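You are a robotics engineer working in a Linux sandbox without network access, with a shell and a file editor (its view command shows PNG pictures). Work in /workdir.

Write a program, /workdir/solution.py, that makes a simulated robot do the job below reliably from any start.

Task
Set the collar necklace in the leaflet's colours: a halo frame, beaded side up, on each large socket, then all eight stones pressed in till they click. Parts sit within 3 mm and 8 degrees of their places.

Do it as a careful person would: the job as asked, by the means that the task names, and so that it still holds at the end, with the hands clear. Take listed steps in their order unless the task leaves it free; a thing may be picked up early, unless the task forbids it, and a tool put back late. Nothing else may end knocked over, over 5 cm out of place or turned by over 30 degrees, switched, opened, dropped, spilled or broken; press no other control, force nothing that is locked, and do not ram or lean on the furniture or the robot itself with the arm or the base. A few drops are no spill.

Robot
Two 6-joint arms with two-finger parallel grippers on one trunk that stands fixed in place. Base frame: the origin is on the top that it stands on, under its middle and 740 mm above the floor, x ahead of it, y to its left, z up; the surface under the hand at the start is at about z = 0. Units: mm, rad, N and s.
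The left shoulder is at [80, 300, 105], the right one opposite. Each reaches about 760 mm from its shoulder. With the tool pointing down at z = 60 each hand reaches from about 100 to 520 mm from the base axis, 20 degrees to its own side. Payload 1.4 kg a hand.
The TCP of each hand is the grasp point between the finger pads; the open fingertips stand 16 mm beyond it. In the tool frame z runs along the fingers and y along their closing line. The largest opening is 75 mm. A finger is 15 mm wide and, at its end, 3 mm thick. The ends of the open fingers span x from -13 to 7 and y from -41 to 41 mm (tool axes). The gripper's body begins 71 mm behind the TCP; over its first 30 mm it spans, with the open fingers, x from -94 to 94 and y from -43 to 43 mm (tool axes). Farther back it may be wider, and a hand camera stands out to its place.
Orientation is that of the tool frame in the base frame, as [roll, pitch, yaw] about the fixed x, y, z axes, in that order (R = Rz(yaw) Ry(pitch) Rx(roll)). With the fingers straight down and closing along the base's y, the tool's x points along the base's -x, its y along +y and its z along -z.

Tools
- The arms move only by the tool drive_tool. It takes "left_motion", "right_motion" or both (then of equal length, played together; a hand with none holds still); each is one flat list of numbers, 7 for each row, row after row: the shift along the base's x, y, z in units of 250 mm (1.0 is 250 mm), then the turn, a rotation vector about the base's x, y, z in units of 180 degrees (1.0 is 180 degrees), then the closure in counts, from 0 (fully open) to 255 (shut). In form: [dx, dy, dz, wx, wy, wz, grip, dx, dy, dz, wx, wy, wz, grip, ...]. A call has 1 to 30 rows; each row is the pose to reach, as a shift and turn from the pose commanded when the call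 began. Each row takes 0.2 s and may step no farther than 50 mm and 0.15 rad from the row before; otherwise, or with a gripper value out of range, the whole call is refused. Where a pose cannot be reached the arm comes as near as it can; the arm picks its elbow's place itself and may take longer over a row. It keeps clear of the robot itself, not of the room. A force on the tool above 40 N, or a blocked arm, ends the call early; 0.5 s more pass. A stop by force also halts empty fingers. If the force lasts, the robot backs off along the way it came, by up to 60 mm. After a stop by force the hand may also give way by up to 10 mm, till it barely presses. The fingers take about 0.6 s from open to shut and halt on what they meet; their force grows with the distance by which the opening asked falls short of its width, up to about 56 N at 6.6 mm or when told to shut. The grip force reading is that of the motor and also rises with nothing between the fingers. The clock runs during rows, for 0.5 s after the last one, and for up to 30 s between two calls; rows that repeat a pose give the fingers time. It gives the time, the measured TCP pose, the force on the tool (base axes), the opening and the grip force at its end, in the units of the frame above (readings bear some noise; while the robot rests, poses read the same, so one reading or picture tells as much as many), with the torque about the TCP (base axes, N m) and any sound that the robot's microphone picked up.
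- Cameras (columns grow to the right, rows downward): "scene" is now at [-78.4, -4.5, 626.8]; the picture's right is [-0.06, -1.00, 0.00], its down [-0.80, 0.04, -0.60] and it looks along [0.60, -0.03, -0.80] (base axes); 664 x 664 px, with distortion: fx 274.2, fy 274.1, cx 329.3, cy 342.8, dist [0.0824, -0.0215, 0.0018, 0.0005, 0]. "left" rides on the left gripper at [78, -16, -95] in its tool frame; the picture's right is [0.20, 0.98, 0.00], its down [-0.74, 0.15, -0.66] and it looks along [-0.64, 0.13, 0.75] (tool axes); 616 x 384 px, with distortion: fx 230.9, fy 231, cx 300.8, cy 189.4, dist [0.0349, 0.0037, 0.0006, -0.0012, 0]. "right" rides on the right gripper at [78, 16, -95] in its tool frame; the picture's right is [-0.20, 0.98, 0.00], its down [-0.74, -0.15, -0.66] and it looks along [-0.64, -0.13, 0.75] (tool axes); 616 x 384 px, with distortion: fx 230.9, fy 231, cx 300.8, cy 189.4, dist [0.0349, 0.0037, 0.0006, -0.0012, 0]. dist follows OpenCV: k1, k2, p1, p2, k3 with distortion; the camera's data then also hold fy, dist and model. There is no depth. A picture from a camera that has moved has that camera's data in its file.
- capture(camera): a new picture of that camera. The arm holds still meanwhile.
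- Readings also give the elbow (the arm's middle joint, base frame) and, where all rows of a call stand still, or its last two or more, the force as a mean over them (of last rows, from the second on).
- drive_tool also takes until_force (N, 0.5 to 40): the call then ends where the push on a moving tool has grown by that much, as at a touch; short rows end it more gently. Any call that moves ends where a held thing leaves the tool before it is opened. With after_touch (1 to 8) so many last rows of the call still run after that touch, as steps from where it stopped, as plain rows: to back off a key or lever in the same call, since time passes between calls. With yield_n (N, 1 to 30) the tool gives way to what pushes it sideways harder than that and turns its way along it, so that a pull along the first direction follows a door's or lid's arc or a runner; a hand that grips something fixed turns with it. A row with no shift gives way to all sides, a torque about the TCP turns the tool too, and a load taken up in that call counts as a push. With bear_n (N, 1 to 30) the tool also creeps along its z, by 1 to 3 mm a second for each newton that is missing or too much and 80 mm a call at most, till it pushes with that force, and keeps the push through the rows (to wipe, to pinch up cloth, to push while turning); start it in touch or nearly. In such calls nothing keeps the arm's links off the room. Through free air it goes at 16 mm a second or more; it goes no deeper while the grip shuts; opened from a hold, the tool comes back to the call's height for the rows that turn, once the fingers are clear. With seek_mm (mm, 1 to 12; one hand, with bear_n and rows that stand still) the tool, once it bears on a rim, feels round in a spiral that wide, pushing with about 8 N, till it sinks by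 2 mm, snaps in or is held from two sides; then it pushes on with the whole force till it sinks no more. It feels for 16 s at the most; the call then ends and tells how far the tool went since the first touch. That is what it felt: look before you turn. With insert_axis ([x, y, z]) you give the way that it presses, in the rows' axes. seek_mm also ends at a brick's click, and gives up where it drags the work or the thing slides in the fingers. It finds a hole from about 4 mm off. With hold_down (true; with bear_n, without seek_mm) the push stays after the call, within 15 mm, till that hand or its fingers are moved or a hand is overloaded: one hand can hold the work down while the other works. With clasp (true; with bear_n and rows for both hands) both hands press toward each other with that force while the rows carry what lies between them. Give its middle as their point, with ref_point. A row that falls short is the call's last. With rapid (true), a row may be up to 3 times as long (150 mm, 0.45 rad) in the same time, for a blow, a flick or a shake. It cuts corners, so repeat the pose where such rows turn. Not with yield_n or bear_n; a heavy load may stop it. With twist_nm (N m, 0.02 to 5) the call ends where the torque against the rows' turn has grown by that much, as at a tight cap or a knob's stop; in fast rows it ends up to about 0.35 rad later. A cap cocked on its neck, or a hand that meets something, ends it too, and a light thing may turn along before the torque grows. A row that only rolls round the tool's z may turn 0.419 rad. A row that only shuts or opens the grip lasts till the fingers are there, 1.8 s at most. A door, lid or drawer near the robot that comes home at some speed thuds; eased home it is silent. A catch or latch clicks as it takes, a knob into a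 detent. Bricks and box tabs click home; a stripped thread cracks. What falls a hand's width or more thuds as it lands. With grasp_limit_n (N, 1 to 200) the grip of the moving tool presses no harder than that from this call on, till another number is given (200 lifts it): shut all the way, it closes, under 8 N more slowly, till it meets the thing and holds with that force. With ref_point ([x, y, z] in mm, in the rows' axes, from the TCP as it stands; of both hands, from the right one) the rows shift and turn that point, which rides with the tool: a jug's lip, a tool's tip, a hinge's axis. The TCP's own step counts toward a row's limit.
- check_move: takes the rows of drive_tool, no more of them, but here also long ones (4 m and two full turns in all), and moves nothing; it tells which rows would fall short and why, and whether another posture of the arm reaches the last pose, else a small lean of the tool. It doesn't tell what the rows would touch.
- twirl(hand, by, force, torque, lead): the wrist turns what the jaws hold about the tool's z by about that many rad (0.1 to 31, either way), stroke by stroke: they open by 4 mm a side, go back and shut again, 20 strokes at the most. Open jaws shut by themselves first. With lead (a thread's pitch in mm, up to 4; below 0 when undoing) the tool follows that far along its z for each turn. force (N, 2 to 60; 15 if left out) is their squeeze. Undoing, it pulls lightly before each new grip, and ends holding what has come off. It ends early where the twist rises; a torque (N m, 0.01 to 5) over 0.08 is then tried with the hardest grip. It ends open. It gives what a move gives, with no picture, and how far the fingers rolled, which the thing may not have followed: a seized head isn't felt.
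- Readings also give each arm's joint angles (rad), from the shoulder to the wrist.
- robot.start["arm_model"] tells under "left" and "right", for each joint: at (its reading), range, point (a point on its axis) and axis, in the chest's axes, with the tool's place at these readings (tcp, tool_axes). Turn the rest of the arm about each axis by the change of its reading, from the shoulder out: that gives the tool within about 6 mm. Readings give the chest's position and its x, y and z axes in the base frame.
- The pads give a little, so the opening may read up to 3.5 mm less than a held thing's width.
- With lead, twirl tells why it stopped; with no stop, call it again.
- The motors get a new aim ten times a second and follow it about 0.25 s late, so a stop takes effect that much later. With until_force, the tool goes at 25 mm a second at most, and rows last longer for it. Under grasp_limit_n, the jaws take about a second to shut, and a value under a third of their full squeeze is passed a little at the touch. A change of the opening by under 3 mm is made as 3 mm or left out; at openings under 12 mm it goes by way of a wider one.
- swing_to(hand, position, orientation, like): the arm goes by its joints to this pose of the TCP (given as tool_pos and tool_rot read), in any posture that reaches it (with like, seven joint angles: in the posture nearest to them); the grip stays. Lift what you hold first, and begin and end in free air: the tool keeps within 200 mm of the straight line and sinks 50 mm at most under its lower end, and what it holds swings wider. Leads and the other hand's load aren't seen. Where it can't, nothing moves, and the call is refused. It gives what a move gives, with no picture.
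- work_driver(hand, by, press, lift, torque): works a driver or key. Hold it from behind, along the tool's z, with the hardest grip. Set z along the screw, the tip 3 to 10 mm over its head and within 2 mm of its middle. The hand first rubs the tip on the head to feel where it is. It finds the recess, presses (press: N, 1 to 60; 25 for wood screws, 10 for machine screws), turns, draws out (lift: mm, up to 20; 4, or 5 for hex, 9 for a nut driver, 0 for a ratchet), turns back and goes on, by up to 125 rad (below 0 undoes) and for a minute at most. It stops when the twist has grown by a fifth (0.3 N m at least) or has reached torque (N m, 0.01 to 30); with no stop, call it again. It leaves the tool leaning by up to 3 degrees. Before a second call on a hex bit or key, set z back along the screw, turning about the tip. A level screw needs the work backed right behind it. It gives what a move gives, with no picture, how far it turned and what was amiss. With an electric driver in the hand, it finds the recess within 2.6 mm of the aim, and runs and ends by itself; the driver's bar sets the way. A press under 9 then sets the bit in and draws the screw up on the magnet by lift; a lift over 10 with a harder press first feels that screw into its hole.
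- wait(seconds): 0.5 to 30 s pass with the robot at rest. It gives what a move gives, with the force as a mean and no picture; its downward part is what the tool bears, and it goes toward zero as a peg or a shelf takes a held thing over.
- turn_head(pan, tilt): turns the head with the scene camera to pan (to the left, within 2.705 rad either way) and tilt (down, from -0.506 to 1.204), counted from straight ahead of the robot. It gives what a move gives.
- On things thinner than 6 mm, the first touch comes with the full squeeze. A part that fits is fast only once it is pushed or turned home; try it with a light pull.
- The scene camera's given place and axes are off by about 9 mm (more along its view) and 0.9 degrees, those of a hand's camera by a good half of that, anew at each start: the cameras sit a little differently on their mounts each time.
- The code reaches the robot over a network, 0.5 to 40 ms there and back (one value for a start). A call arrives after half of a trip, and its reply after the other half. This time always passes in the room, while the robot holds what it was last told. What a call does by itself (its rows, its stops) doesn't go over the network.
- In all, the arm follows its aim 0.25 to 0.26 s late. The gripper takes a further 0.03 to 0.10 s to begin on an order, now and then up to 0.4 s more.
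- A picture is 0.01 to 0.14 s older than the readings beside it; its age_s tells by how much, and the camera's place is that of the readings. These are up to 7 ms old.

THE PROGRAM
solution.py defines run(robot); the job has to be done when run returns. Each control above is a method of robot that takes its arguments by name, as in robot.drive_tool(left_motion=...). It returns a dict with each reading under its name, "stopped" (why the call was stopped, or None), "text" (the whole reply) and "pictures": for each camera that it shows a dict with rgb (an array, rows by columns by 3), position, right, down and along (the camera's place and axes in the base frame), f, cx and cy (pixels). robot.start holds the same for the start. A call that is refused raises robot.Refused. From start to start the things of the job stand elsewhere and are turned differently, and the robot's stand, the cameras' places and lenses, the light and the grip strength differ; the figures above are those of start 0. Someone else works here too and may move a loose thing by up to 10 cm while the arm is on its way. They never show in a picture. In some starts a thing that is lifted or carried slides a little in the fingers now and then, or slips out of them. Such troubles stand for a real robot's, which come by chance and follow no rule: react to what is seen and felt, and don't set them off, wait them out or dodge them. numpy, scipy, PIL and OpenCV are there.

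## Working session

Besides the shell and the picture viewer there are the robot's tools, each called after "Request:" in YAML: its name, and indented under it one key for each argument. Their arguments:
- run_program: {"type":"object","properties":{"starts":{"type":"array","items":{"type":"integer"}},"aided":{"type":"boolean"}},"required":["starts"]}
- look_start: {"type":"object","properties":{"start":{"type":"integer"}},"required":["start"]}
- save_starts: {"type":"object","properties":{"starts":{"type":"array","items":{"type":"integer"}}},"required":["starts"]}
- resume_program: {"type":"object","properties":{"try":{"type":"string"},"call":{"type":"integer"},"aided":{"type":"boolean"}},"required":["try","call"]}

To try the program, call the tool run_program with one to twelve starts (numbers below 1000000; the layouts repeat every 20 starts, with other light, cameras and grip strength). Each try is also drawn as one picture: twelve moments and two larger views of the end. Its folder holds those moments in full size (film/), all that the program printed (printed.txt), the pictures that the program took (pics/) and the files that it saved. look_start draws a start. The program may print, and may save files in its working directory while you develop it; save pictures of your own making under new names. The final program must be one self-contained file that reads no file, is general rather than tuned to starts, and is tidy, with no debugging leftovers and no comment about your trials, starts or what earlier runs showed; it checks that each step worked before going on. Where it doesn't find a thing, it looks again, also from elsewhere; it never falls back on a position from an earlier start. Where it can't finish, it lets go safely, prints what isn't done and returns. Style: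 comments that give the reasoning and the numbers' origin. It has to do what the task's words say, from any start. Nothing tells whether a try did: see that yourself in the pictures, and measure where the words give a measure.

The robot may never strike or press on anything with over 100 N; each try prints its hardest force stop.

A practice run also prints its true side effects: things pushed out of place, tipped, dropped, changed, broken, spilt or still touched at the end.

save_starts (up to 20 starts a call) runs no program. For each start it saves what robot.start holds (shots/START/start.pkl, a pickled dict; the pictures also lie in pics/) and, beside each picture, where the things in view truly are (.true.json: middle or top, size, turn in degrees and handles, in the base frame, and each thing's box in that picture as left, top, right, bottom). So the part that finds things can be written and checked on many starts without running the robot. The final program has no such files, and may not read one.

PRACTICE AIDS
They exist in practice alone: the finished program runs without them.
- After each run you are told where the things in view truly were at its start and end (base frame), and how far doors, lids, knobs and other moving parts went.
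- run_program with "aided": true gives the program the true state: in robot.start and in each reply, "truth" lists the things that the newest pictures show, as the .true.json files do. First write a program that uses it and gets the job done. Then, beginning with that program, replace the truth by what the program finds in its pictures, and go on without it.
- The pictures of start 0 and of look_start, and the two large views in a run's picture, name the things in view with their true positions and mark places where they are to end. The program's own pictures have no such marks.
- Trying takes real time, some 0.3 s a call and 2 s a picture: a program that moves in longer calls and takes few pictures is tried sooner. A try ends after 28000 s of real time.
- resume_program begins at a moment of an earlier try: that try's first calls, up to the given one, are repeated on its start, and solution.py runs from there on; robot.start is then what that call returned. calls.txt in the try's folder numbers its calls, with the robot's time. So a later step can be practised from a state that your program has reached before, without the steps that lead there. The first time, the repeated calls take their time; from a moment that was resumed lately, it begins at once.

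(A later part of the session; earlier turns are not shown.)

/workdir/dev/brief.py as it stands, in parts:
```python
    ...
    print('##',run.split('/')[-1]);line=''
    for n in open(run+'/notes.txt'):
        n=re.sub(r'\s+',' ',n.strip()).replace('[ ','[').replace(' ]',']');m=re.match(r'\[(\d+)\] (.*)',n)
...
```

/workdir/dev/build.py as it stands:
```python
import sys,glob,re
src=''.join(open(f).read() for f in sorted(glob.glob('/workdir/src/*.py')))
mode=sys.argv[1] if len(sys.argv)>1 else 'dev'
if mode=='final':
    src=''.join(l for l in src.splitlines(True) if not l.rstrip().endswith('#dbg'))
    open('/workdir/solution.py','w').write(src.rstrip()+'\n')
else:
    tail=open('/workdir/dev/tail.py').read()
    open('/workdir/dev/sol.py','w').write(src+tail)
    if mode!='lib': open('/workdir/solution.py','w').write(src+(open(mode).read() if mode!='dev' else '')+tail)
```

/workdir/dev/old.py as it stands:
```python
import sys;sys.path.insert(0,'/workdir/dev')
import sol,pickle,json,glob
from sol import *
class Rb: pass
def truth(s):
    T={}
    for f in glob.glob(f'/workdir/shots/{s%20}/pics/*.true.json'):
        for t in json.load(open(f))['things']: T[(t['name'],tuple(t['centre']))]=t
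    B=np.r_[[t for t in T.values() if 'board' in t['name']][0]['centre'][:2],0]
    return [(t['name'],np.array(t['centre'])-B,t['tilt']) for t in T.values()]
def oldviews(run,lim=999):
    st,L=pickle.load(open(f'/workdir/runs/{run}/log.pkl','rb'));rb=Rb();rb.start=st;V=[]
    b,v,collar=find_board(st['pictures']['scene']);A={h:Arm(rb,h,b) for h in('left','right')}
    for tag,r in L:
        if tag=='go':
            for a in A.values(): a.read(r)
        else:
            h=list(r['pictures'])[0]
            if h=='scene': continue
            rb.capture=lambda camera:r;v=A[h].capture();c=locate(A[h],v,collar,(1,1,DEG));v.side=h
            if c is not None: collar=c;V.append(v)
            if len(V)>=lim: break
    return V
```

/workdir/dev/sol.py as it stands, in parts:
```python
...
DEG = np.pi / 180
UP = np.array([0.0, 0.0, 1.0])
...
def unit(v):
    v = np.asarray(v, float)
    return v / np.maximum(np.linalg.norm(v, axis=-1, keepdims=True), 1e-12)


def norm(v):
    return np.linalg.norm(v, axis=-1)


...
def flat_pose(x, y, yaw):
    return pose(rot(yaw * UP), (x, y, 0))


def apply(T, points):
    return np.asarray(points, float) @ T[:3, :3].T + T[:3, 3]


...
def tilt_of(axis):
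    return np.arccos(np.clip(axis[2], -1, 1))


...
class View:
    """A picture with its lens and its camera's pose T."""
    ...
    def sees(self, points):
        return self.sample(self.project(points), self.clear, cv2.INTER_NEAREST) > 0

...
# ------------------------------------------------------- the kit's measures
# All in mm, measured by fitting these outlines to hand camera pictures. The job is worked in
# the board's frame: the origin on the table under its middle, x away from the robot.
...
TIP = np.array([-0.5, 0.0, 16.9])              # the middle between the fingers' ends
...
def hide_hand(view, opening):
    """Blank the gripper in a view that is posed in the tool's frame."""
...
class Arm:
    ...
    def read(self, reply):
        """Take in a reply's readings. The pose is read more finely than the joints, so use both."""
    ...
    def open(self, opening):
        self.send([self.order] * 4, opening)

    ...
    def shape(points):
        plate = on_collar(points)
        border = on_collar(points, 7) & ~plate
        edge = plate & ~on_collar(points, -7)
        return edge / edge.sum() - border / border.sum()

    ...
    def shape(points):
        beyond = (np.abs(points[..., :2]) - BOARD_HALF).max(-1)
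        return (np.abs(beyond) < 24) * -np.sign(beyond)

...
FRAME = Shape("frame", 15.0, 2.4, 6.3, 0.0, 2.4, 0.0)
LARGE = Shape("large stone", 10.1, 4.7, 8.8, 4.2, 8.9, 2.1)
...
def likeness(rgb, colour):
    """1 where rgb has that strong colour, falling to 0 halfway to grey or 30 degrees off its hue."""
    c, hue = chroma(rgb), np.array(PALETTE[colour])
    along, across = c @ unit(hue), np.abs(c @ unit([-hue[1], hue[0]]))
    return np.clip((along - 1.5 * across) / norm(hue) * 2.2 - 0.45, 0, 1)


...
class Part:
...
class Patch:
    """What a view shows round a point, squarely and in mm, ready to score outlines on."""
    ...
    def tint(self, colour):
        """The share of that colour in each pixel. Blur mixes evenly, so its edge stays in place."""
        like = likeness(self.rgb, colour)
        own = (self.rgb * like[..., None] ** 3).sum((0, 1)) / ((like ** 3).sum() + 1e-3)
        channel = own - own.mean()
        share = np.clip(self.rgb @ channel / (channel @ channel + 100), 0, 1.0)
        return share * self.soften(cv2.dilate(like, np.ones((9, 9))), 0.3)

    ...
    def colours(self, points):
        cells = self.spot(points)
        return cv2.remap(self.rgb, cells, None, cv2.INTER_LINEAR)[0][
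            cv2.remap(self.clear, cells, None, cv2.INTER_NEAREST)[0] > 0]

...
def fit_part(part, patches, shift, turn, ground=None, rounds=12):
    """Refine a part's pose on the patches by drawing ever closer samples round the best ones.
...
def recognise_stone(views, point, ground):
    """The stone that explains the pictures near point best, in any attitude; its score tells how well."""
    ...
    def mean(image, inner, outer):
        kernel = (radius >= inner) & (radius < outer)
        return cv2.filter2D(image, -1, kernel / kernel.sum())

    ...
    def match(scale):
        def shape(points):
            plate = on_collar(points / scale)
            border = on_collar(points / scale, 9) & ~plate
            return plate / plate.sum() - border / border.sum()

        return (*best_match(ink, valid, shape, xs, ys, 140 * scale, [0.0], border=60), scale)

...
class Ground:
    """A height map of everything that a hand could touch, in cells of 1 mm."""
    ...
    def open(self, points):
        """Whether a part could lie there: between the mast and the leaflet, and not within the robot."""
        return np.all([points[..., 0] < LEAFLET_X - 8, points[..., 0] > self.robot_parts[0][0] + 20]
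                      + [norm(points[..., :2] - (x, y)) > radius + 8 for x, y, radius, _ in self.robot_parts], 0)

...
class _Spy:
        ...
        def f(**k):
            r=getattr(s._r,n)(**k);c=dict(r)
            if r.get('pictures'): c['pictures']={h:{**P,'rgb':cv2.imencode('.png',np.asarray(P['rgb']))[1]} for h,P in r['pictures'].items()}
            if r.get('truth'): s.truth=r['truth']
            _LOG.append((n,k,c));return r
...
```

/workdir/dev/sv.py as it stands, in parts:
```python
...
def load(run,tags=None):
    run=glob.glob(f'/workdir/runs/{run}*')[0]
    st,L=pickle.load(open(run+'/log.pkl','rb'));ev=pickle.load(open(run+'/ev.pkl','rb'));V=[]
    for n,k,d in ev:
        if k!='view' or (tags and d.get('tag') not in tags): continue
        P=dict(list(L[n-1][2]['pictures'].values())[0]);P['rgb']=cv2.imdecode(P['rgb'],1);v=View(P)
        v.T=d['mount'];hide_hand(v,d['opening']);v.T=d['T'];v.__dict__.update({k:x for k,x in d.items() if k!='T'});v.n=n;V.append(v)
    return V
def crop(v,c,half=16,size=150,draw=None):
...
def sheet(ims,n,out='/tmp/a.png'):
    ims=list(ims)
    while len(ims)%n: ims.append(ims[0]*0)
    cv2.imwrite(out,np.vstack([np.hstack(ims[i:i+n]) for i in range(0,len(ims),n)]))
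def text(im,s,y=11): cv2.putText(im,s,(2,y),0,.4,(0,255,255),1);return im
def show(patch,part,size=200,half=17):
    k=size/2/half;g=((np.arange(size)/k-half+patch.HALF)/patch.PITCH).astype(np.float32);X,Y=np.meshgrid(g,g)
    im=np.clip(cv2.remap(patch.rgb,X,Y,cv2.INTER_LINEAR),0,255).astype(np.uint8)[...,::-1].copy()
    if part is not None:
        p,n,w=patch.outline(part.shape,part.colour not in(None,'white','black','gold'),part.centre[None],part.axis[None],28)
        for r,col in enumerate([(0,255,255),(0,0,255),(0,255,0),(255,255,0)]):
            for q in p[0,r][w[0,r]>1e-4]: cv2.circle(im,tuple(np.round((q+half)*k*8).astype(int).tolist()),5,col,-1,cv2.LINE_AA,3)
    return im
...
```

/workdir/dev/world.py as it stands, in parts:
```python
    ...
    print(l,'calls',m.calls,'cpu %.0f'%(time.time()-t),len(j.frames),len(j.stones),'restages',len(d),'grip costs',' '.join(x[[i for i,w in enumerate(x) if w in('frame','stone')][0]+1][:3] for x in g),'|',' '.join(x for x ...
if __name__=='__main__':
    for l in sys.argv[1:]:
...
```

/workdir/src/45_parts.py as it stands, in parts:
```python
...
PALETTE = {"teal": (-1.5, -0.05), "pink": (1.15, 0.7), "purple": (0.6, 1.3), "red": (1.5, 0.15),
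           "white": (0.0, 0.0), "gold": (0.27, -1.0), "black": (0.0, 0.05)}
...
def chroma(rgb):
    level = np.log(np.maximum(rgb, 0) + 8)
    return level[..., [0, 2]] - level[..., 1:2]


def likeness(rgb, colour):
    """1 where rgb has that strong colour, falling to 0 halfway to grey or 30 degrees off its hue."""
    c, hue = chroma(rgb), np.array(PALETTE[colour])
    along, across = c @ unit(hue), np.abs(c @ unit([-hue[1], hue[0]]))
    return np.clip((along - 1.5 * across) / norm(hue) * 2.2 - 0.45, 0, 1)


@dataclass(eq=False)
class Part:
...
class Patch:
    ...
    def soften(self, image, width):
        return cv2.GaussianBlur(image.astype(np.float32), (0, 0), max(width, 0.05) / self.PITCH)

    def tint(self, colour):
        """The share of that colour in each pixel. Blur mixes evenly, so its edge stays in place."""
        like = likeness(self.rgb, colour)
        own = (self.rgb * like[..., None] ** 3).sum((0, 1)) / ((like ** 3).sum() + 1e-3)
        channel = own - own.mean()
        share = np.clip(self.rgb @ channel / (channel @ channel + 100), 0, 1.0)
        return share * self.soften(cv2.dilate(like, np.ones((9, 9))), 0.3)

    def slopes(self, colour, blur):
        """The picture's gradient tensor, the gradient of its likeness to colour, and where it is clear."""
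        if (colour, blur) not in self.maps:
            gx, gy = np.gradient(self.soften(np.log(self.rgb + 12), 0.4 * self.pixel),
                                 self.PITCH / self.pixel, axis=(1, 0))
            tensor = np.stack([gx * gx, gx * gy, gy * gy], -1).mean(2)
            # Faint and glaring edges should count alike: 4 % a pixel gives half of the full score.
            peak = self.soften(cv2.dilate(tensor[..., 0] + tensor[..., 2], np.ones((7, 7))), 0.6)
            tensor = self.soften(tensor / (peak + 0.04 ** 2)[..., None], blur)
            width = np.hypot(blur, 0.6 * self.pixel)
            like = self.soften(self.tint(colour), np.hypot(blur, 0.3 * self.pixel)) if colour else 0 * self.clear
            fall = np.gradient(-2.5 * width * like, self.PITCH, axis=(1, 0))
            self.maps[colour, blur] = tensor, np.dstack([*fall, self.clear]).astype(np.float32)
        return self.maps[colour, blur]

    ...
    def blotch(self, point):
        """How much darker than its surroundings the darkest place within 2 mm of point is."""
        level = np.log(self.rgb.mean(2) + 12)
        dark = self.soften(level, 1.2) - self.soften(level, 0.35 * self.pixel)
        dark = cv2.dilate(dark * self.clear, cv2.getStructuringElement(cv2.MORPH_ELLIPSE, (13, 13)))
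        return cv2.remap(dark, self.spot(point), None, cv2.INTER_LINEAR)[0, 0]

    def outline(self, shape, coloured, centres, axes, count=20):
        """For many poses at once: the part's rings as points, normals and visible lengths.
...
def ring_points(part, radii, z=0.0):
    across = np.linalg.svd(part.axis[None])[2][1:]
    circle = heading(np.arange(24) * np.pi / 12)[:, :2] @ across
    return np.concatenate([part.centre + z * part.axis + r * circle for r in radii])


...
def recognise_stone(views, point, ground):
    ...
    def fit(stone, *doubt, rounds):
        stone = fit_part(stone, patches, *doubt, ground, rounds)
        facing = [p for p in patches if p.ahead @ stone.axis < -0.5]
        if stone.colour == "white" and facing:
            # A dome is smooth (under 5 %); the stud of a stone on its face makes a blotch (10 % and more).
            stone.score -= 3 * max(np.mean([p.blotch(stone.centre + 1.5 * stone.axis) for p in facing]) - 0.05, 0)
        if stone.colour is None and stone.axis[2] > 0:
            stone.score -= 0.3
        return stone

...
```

```bash
cd /workdir && cat > dev/data.py <<'E'
# close-view groups with truth, cached
import sys;sys.path.insert(0,'/workdir/dev')
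from sv import *
import os
def board_of(L):
    for n,k,r in L:
        for t in r.get('truth') or []:
            if 'board' in t['name']: return t
def groups(run,tags=('close',)):
    """(run, views, truth name, truth centre in board frame, tilt) for each run of views with one tag"""
    d=glob.glob(f'/workdir/runs/{run}*')[0];st,L=pickle.load(open(d+'/log.pkl','rb'));V=load(run)
    b=board_of([(0,0,st)]+L);B=np.linalg.inv(flat_pose(b['centre'][0],b['centre'][1],np.radians(b.get('turn',b.get('turned',-90))+90)))
    for v in V: v.truth=[(t['name'],apply(B,t['centre']),t['tilt']) for t in L[v.n-1][2]['truth'] if 'snap' in t['name'] or 'halo' in t['name']]
    return V
E
python3 - <<'E'
import sys;sys.path.insert(0,'/workdir/dev')
from sv import *
st,L=pickle.load(open('/workdir/runs/016_start18/log.pkl','rb'))
print(st['truth'][0]);print([t for t in st['truth'] if 'board' in t['name']])
E
```

```text
{'name': 'gold halo frame', 'centre': [387.0, 83.0, 17.0], 'size': [30.0, 30.0, 3.0], 'yaw': -90.0, 'tilt': 0, 'foot_top_z': [15.0, 18.0]}
[{'name': 'necklace project board', 'centre': [367.0, -52.0, 9.0], 'size': [500.0, 290.0, 18.0], 'yaw': -90.0, 'tilt': 0, 'foot_top_z': [0.0, 18.0]}]
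```

```bash
cd /workdir && sed -i "s/b.get('turn',b.get('turned',-90))/b['yaw']/" dev/data.py && cat > /tmp/t.py <<'E'
import sys;sys.path.insert(0,'/workdir/dev')
from data import *
ims=[]
for run,lim in (('016_start18',14),('016_start16',18),('016_start10',8),('016_start4',6),('015',6)):
    V=groups(run);o=[]
    for v in V:
        if v.tag!='close': continue
        tip=apply(v.T@np.linalg.inv(v.mount),TIP)
        for n,c,t in v.truth:
            if 'mini' in n and ('white' in n or t>120) and norm((c-tip)[:2])<40 and v.sees(c[None])[0]:
                o.append(text(text(crop(v,c,11,120),f'{run[-2:]} {v.n} t{t}'),f'{tilt_of(unit(v.eye-c))/DEG:.0f}',115))
    ims+=o[:lim] if run!='016_start18' else o[:6]+o[-12:]
sheet(ims,12)
E
python3 /tmp/t.py
```

```text
(no output)
```

View /tmp/a.png

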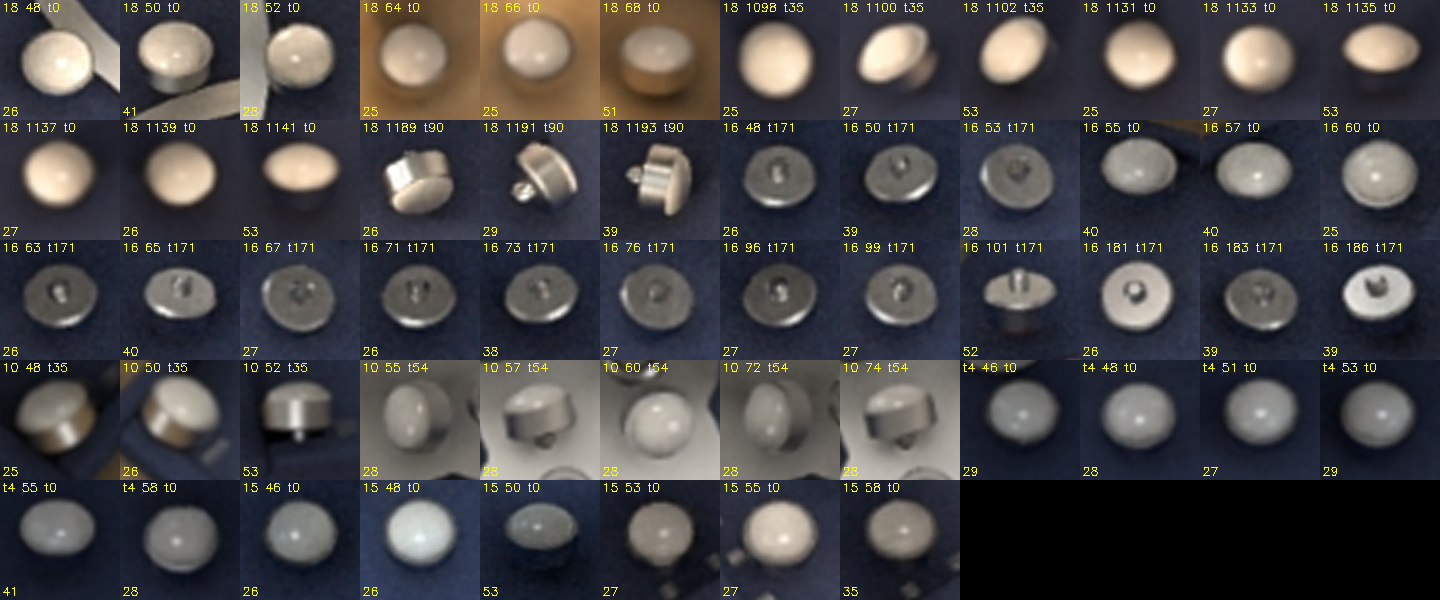

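```bash
cd /workdir && cat > /tmp/t.py <<'E'
import sys;sys.path.insert(0,'/workdir/dev')
from data import *
V={v.n:v for v in groups('016_start18')};ims=[[],[]]
for n in (630,634,638,647,672,710):
    v=V[n];p=Part(LARGE,'teal',np.array([59.8,-44.3,16.4]),UP)
    if n==630:
        vs=[V[k] for k in V if 622<k<=630 and V[k].tag=='close'];g=Ground(v.collar,[(-400,0,50,700)])
        S=recognise_stone(vs,p.middle,g);print(S.centre,S.axis,S.score)
    P=Patch(v,S.middle);f=fit_part(S,[P],(1,1,0),0,rounds=8);h=fit_part(S,[P],(1,1,1),.2)
    print(n,f.score,h.score,h.centre,h.axis,P.colours(S.centre+np.array([[0,0,3],[4,0,2],[-4,0,2],[0,4,2],[0,-4,2.]])).round().tolist())
    ims[0].append(show(P,f));Q=copy(P);Q.rgb=np.dstack([P.tint('teal')*255,likeness(P.rgb,'teal')*255,0*P.clear]).astype(np.float32);ims[1].append(show(Q,f))
sheet(ims[0]+ims[1],6)
E
python3 /tmp/t.py
```

```text
[ 60.07 -44.67  16.43] [-0.22  0.31  0.92] 0.675564200328806
630 0.8537779389159414 0.9698056760218673 [ 60.22 -43.93  17.28] [-0.18  0.35  0.92] [[71.0, 185.0, 165.0], [53.0, 167.0, 146.0], [72.0, 215.0, 192.0], [69.0, 199.0, 179.0], [33.0, 173.0, 152.0]]
634 0.1914666820237775 0.27944881741535144 [ 59.95 -44.68  17.09] [-0.21  0.27  0.94] [[35.0, 118.0, 99.0], [31.0, 82.0, 67.0], [46.0, 148.0, 127.0], [65.0, 140.0, 120.0], [32.0, 93.0, 80.0]]
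638 0.12150233007155993 0.11263856572716617 [ 60.49 -44.42  15.43] [-0.31  0.38  0.87] [[30.0, 81.0, 71.0], [31.0, 73.0, 64.0], [35.0, 75.0, 63.0], [65.0, 126.0, 106.0], [33.0, 70.0, 62.0]]
647 0.04738320695442035 0.09306642313551444 [ 59.58 -44.79  15.71] [-0.19  0.41  0.89] [[24.0, 61.0, 52.0], [19.0, 64.0, 55.0], [40.0, 67.0, 59.0], [70.0, 124.0, 107.0], [38.0, 80.0, 69.0]]
672 0.08083332533072024 0.09195359231882962 [ 59.82 -44.37  17.1 ] [-0.19  0.29  0.94] [[32.0, 86.0, 74.0], [25.0, 68.0, 58.0], [38.0, 81.0, 69.0], [69.0, 130.0, 113.0], [34.0, 69.0, 61.0]]
710 0.15404661839591297 0.1842258960415759 [ 59.97 -44.23  15.83] [-0.24  0.39  0.89] [[17.0, 59.0, 50.0], [30.0, 71.0, 59.0], [30.0, 57.0, 51.0], [62.0, 113.0, 97.0], [30.0, 73.0, 63.0]]
```

View /tmp/a.png

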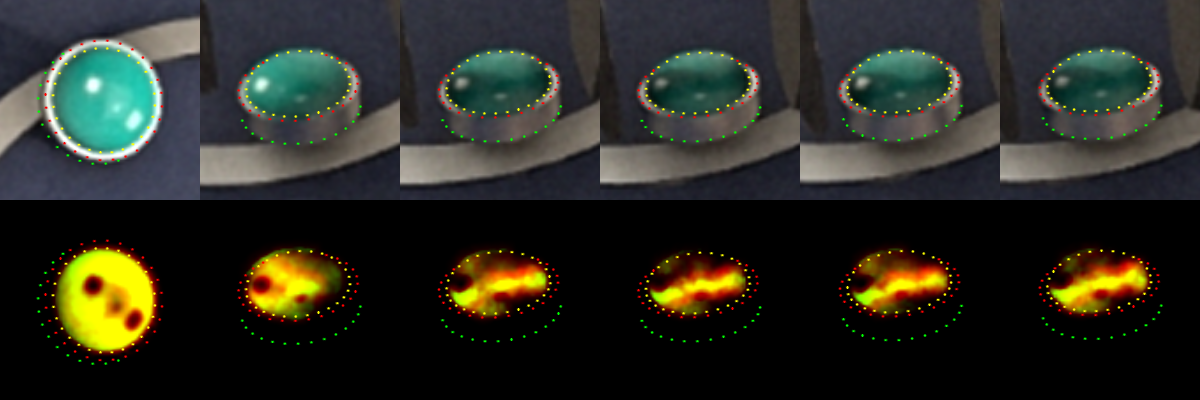

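```bash
cd /workdir && cat > dev/mkdata.py <<'E'
# mkdata.py RUN... : cut inspect / sight / gauge cases out of aided runs -> /workdir/data/RUN.pkl
import sys,glob,pickle,re,os;sys.path.insert(0,'/workdir/dev')
from sol import *
os.makedirs('/workdir/data',exist_ok=True)
def vec(s): return np.array([float(x) for x in re.findall(r'-?\d+\.?\d*(?:e-?\d+)?',s)])
for pat in sys.argv[1:]:
  for d in sorted(glob.glob(f'/workdir/runs/{pat}*')):
    st,L=pickle.load(open(d+'/log.pkl','rb'));ev=pickle.load(open(d+'/ev.pkl','rb'))
    if not st.get('truth'): continue
    b=[t for r in [st]+[x[2] for x in L] for t in r.get('truth') or [] if 'board' in t['name']][0]
    B=np.linalg.inv(flat_pose(b['centre'][0],b['centre'][1],np.radians(b['yaw']+90)));V={}
    for n,k,e in ev:
        if k=='view' and e.get('tag') not in('survey','leaflet'):
            V[n]=dict(e,n=n,P=list(L[n-1][2]['pictures'].values())[0],truth=[(t['name'],apply(B,t['centre']),t['tilt']) for t in L[n-1][2]['truth'] if 'snap' in t['name'] or 'halo' in t['name']])
    cases=[];cur=None
    for line in open(d+'/notes.txt'):
        m=re.match(r'\[(\d+)\] (\S+) (.*)',line)
        if not m: continue
        n,kind,rest=int(m[1]),m[2],m[3]
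        if kind=='inspect' and n in V:
            p=vec(rest[rest.find('['):rest.find(']')]);vs=[V[k] for k in V if n-14<k<=n and V[k]['tag']=='close'][-3:]
            t=[x for v in vs for x in v['truth'] if 'snap' in x[0] and norm((x[1]-p)[:2])<9]
            cur=dict(kind='inspect',n=n,point=p,views=vs,truth=t[-1] if t else None,sights=[]);cases.append(cur)
        elif kind=='==' and 'frame' in rest:
            cur=dict(kind='frame',n=n,point=vec(rest[rest.find('['):rest.find(']')]),colour=rest.split()[1],sights=[]);cases.append(cur)
        elif kind=='sight' and n in V and cur and V[n]['tag']=='pick': cur['sights'].append(V[n])
        elif kind=='gauge' and n in V:
            if not cases or cases[-1]['kind']!='gauge': cases.append(dict(kind='gauge',n=n,views=[]))
            cases[-1]['views'].append(V[n])
    name=d.split('/')[-1];pickle.dump(cases,open(f'/workdir/data/{name}.pkl','wb'));print(name,Counter(c['kind'] for c in cases))
E
cat > dev/bm.py <<'E'
import sys,glob,pickle;sys.path.insert(0,'/workdir/dev')
import os;os.environ['OMP_NUM_THREADS']=os.environ['OPENBLAS_NUM_THREADS']='1'
from sv import *
from multiprocessing import Pool
cv2.setNumThreads(1)
def view(d):
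    P=dict(d['P']);P['rgb']=cv2.imdecode(P['rgb'],1);v=View(P);v.T=d['mount'];hide_hand(v,d['opening']);v.T=d['T']
    v.__dict__.update({k:x for k,x in d.items() if k not in('T','P')});return v
def cases(pat='',kind=None):
    for f in sorted(glob.glob(f'/workdir/data/{pat}*.pkl')):
        for c in pickle.load(open(f,'rb')):
            if not kind or c['kind']==kind: c['run']=f.split('/')[-1][:-4].replace('_start','.');yield c
def ground_of(v): return Ground(v.collar,[(-400,0,50,700)],[Part(FRAME,'gold',c+1.0*UP,UP) for n,c,t in v.truth if 'halo' in n])
def inspect_case(c):
    vs=[view(d) for d in c['views']];g=ground_of(vs[-1]);s=recognise_stone(vs,c['point']-2.35*UP,g);S=[]
    if s and c['truth']:
        for d in c['sights']:
            v=view(d);t=[x for x in v.truth if x[0]==c['truth'][0] and norm(x[1]-c['truth'][1])<2.5]
            f=fit_part(s,[Patch(v,s.middle)],(1.5,1.5,0),0,rounds=8);side=unit(v.T[:3,0]*[1,1,0])
            S.append((v.n,bool(t),f.score,(f.centre-s.centre)@np.cross(UP,side),(f.centre-s.centre)@side))
    return dict(run=c['run'],n=c['n'],truth=c['truth'],stone=s and vars(s)|{'shape':s.shape.name},sights=S)
def report(R):
    err={};sc={};sg={}
    for r in R:
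        s,t=r['stone'],r['truth'];tag=f"{r['run']} {r['n']}"
        if t is None:
            if s and s['score']>.15: print('FALSE',tag,s['shape'],s['colour'],round(s['score'],2),s['centre'])
            continue
        col=t[0].split()[0];kind=col+(' over' if t[2]>120 else ' side' if t[2]>70 else '')
        if not s: print('NONE',tag,t);continue
        tilt=tilt_of(s['axis'])/DEG
        bad=('mini' in t[0])!=('mini' in s['shape']) or s['colour'] not in((col,) if t[2]<80 else (col,None)) or abs(tilt-t[2])>12 or s['score']<.25
        if bad: print('BAD',tag,t[0],t[2],'->',s['shape'],s['colour'],round(tilt),round(s['score'],2))
        err.setdefault(kind,[]).append(tilt-t[2]);sc.setdefault(kind,[]).append(s['score'])
        for n,ok,score,a,b in r['sights']:
            if ok: sg.setdefault(kind,[]).append((score,a,b))
            if ok!=(score>.1): print('SIGHT',tag,n,kind,ok,round(score,2),round(a,1),round(b,1))
    for k in sorted(err):
        G=np.array(sg.get(k,[(0,0,0)]))
        print(f'{k:12s} n {len(err[k]):3d} tilt rms {np.sqrt(np.mean(np.clip(err[k],-15,15)**2)):.1f} score min {min(sc[k]):.2f} med {np.median(sc[k]):.2f} | sight n {len(G):3d} min {G[:,0].min():.2f} med {np.median(G[:,0]):.2f} along {G[:,1].mean():.2f}±{G[:,1].std():.2f} side {G[:,2].mean():.2f}±{G[:,2].std():.2f}')
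if __name__=='__main__':
    with Pool(2) as p: R=p.map(inspect_case,list(cases(sys.argv[1] if len(sys.argv)>1 else '','inspect')),chunksize=2)
    report(R)
E
python3 dev/mkdata.py 012 013 014 015 016; time python3 dev/bm.py
```

```text
014_start7 Counter({'inspect': 3})
015_start7 Counter({'inspect': 16, 'gauge': 16, 'frame': 5})
016_start10 Counter({'inspect': 22, 'gauge': 20, 'frame': 6})
016_start16 Counter({'inspect': 25, 'gauge': 2})
016_start18 Counter({'inspect': 41, 'gauge': 15, 'frame': 3})
016_start4 Counter({'gauge': 18, 'inspect': 15, 'frame': 5})
BAD 016.10 60 white mini snap 54 -> mini stone white 52 0.22
BAD 016.10 68 teal snap stone 0 -> large stone teal 174 0.4
SIGHT 016.10 706 715 purple side True 0.1 1.8 0.0
SIGHT 016.16 101 107 red over True 0.09 -1.5 -0.6
SIGHT 016.16 101 121 red over True 0.08 -1.7 -0.7
SIGHT 016.16 101 123 red over True 0.06 -1.3 -0.3
BAD 016.16 433 red mini snap 171 -> mini stone None 154 0.47
BAD 016.16 475 red mini snap 167 -> mini stone None 150 0.55
SIGHT 016.16 475 479 red over True 0.04 0.1 0.8
BAD 016.18 52 white mini snap 0 -> mini stone None 172 0.32
BAD 016.18 68 white mini snap 0 -> mini stone None 172 0.44
BAD 016.18 132 white mini snap 0 -> mini stone None 178 0.4
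BAD 016.18 305 white mini snap 0 -> mini stone None 175 0.44
BAD 016.18 352 white mini snap 0 -> mini stone None 171 0.46
BAD 016.18 401 white mini snap 0 -> mini stone None 174 0.45
BAD 016.18 428 white mini snap 0 -> mini stone None 173 0.44
BAD 016.18 501 white mini snap 90 -> mini stone white 73 0.42
SIGHT 016.18 630 647 teal True 0.05 -0.4 0.2
SIGHT 016.18 663 672 teal True 0.02 -0.2 -0.0
SIGHT 016.18 700 708 teal True 0.07 -0.0 -0.2
BAD 016.18 734 teal snap stone 0 -> large stone teal 175 0.62
BAD 016.18 761 teal snap stone 0 -> large stone teal 174 0.6
BAD 016.18 982 white mini snap 90 -> mini stone white 100 0.21
BAD 016.18 1046 white mini snap 34 -> mini stone None 153 0.53
BAD 016.18 1135 white mini snap 0 -> mini stone None 172 0.53
BAD 016.18 1141 white mini snap 0 -> mini stone None 176 0.66
BAD 016.18 1193 white mini snap 90 -> mini stone white 106 0.16
pink         n  11 tilt rms 1.2 score min 0.61 med 0.69 | sight n  35 min 0.43 med 0.59 along 0.02±0.19 side 0.14±0.15
purple       n   6 tilt rms 1.6 score min 0.36 med 0.53 | sight n  13 min 0.23 med 0.51 along 0.10±0.11 side 0.03±0.20
purple over  n   5 tilt rms 4.9 score min 0.45 med 0.53 | sight n   8 min 0.19 med 0.22 along 0.99±1.38 side -0.20±0.37
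purple side  n   2 tilt rms 0.4 score min 0.29 med 0.34 | sight n   3 min 0.10 med 0.21 along 1.60±0.58 side -0.20±0.21
red          n   4 tilt rms 2.2 score min 0.38 med 0.68 | sight n  10 min 0.39 med 0.60 along -0.13±0.12 side 0.26±0.28
red over     n  12 tilt rms 7.8 score min 0.46 med 0.51 | sight n  15 min 0.04 med 0.44 along -0.26±0.83 side -0.33±0.39
teal         n  22 tilt rms 5.8 score min 0.36 med 0.57 | sight n  59 min 0.02 med 0.46 along -0.11±0.36 side 0.07±0.27
white        n  37 tilt rms 8.5 score min 0.22 med 0.46 | sight n  54 min 0.16 med 0.45 along -0.28±0.97 side -0.13±0.70
white over   n   6 tilt rms 4.5 score min 0.45 med 0.46 | sight n  11 min 0.22 med 0.71 along -0.09±0.43 side 0.33±0.40
white side   n   7 tilt rms 8.9 score min 0.16 med 0.40 | sight n   4 min 0.34 med 0.35 along 0.60±0.07 side -0.02±0.08
real	0m32.829s
user	1m3.912s
sys	0m0.572s
```

```bash
cd /workdir && python3 - <<'E'
import re
p='src/45_parts.py';s=open(p).read()
old=s[s.index('def likeness(rgb, colour):'):s.index('@dataclass(eq=False)')]
new='''def depth_of(rgb, colour):
    """How far rgb lies from grey towards that colour; under 0 once it is 34 degrees off that hue."""
    c, hue = chroma(rgb), unit(PALETTE[colour])
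    return c @ hue - 1.5 * np.abs(c @ [-hue[1], hue[0]])


def likeness(rgb, colour, full=None):
    """1 where rgb has that colour to 2/3 of its full depth, falling to 0 at a fifth of it."""
    return np.clip(depth_of(rgb, colour) / (full or norm(PALETTE[colour])) * 2.2 - 0.45, 0, 1)


'''
s=s.replace(old,new)
old=s[s.index('    def tint(self, colour):'):s.index('    def slopes(')]
new='''    def tint(self, colour):
        """The share of that colour in each pixel.

        Shade and sheen take up to half of a dome's colour, so it is judged by the deepest that the
        patch's middle shows. Blur mixes evenly, so the edge lies at half of the level next to it.
        """
        middle = self.rgb[55:-55, 55:-55]
        like = likeness(self.rgb, colour, max(np.percentile(depth_of(middle, colour), 75), 0.4 * norm(PALETTE[colour])))
        own = (self.rgb * like[..., None] ** 3).sum((0, 1)) / ((like ** 3).sum() + 1e-3)
        channel = own - own.mean()
        share = np.maximum(self.rgb @ channel / (channel @ channel + 100), 0)
        near = cv2.getStructuringElement(cv2.MORPH_ELLIPSE, (11, 11))
        share /= np.maximum(self.soften(cv2.dilate(share, near), 0.6), 0.35)
        return np.minimum(share, 1) * self.soften(cv2.dilate(like, np.ones((9, 9))), 0.3)

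'''
s=s.replace(old,new)
old=s[s.index('        facing = [p for p in patches'):s.index('        if stone.colour is None and stone.axis[2] > 0:')]
new='''        # Dome and back have much the same outline. But a white dome is smooth (blotches under 5 %),
        # whereas a back has no colour, and its stud makes a blotch of 10 % and more.
        faults = []
        for patch in patches:
            if patch.ahead @ stone.axis < -0.5 and stone.colour == "white":
                faults.append(3 * (patch.blotch(stone.centre + 1.5 * stone.axis) - 0.05))
            elif patch.ahead @ stone.axis > 0.5:
                back = patch.colours(ring_points(stone, (3.5, 4.5), -stone.shape.rim))
                faults.append(max(8 * (0.09 - patch.blotch(stone.foot + 2.5 * stone.axis)),
                                  likeness(back, colour).sum() / max(len(back), 1)))
        stone.score -= max(np.mean(faults or [0]), 0)
'''
s=s.replace(old,new)
open(p,'w').write(s)
E
python3 dev/build.py lib; time python3 dev/bm.py
```

```text
BAD 016.10 60 white mini snap 54 -> mini stone white 52 0.22
BAD 016.10 700 purple snap stone 90 -> large stone purple 88 0.23
SIGHT 016.16 101 107 red over True 0.09 -1.5 -0.6
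SIGHT 016.16 101 121 red over True 0.08 -1.7 -0.7
SIGHT 016.16 101 123 red over True 0.06 -1.3 -0.3
BAD 016.16 433 red mini snap 171 -> mini stone None 154 0.47
BAD 016.16 475 red mini snap 167 -> mini stone None 150 0.55
SIGHT 016.16 475 479 red over True 0.04 0.1 0.8
BAD 016.18 60 red mini snap 0 -> mini stone red 11 0.16
BAD 016.18 501 white mini snap 90 -> mini stone white 73 0.42
BAD 016.18 982 white mini snap 90 -> mini stone white 100 0.21
BAD 016.18 1193 white mini snap 90 -> large stone None 159 0.09
pink         n  11 tilt rms 1.2 score min 0.52 med 0.60 | sight n  35 min 0.41 med 0.56 along -0.07±0.22 side 0.13±0.15
purple       n   6 tilt rms 1.6 score min 0.43 med 0.50 | sight n  13 min 0.28 med 0.51 along 0.11±0.12 side 0.05±0.23
purple over  n   5 tilt rms 4.9 score min 0.45 med 0.53 | sight n   8 min 0.19 med 0.22 along 0.99±1.38 side -0.20±0.37
purple side  n   2 tilt rms 1.2 score min 0.23 med 0.27 | sight n   3 min 0.22 med 0.24 along 2.13±1.11 side -0.04±0.09
red          n   4 tilt rms 5.7 score min 0.16 med 0.57 | sight n  10 min 0.56 med 0.62 along -0.26±0.11 side 0.37±0.27
red over     n  12 tilt rms 7.9 score min 0.46 med 0.51 | sight n  15 min 0.04 med 0.44 along -0.26±0.83 side -0.33±0.39
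teal         n  22 tilt rms 1.8 score min 0.31 med 0.59 | sight n  59 min 0.24 med 0.50 along -0.02±0.28 side 0.12±0.22
white        n  37 tilt rms 3.5 score min 0.22 med 0.45 | sight n  54 min 0.15 med 0.47 along -0.29±0.97 side -0.20±0.55
white over   n   6 tilt rms 4.5 score min 0.45 med 0.46 | sight n  11 min 0.22 med 0.71 along -0.09±0.43 side 0.33±0.40
white side   n   7 tilt rms 8.9 score min 0.09 med 0.40 | sight n   4 min 0.34 med 0.35 along 0.60±0.07 side -0.02±0.08
real	0m34.782s
user	1m6.982s
sys	0m0.552s
```

```bash
cd /workdir && cat > dev/vc.py <<'E'
# vc.py run.n ... : show inspect cases (3 views + up to 3 sights)
from bm import *
want=sys.argv[1:];rows=[]
C={f"{c['run']}.{c['n']}":c for w in {w.split('.')[0] for w in want} for c in cases(w,'inspect')}
for w in want:
    c=C[w];vs=[view(d) for d in c['views']];g=ground_of(vs[-1]);s=recognise_stone(vs,c['point']-2.35*UP,g);r=[]
    for v in vs:
        P=Patch(v,s.middle if s else c['point']);r+=[text(show(P,None,120,13),w),text(show(P,s,120,13),f'{s.score:.2f} t{tilt_of(s.axis)/DEG:.0f}' if s else '')]
    while len(r)<6: r.append(r[0]*0)
    for d in c['sights'][:1]+c['sights'][1:][-2:]:
        v=view(d);P=Patch(v,s.middle);f=fit_part(s,[P],(1.5,1.5,0),0,rounds=8);r+=[text(show(P,None,120,13),str(v.n)),text(show(P,f,120,13),f'{f.score:.2f}')]
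    while len(r)<12: r.append(r[0]*0)
    rows+=r;print(w,c['truth'],s and (s.centre,s.axis))
sheet(rows,12)
E
cd dev; python3 vc.py 016.18.60 016.18.501 016.18.982 016.18.1193 016.16.433 016.16.101 016.18.132 016.18.352 016.10.706
```

```text
016.18.60 ('red mini snap', array([-205., -185.,    6.]), 0) (array([-204.79, -185.17,    8.46]), array([ 0.19, -0.07,  0.98]))
016.18.501 ('white mini snap', array([-108.,   82.,   15.]), 90) (array([-105.14,   83.86,   16.11]), array([0.75, 0.59, 0.3 ]))
016.18.982 ('white mini snap', array([-108.,   82.,   15.]), 90) (array([-105.1 ,   83.09,   14.95]), array([ 0.92,  0.36, -0.17]))
016.18.1193 ('white mini snap', array([-71., -96.,  15.]), 90) (array([-71.54, -91.26,  12.81]), array([ 0.06,  0.35, -0.94]))
016.16.433 ('red mini snap', array([19., -8., 14.]), 171) (array([19.25, -8.34, 12.46]), array([ 0.24, -0.37, -0.9 ]))
016.16.101 ('red mini snap', array([-62., 121.,  14.]), 171) (array([-62.36, 120.76,  11.46]), array([-0.05, -0.03, -1.  ]))
016.18.132 ('white mini snap', array([84., 48., 14.]), 0) (array([84.64, 48.39, 15.92]), array([-0.04,  0.03,  1.  ]))
016.18.352 ('white mini snap', array([-49., 282.,   6.]), 0) (array([-48.77, 282.91,   8.75]), array([-0., -0.,  1.]))
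016.10.706 ('purple snap stone', array([-58.,  81.,  18.]), 90) (array([-59.98,  79.73,  18.69]), array([-0.86, -0.5 ,  0.01]))
```

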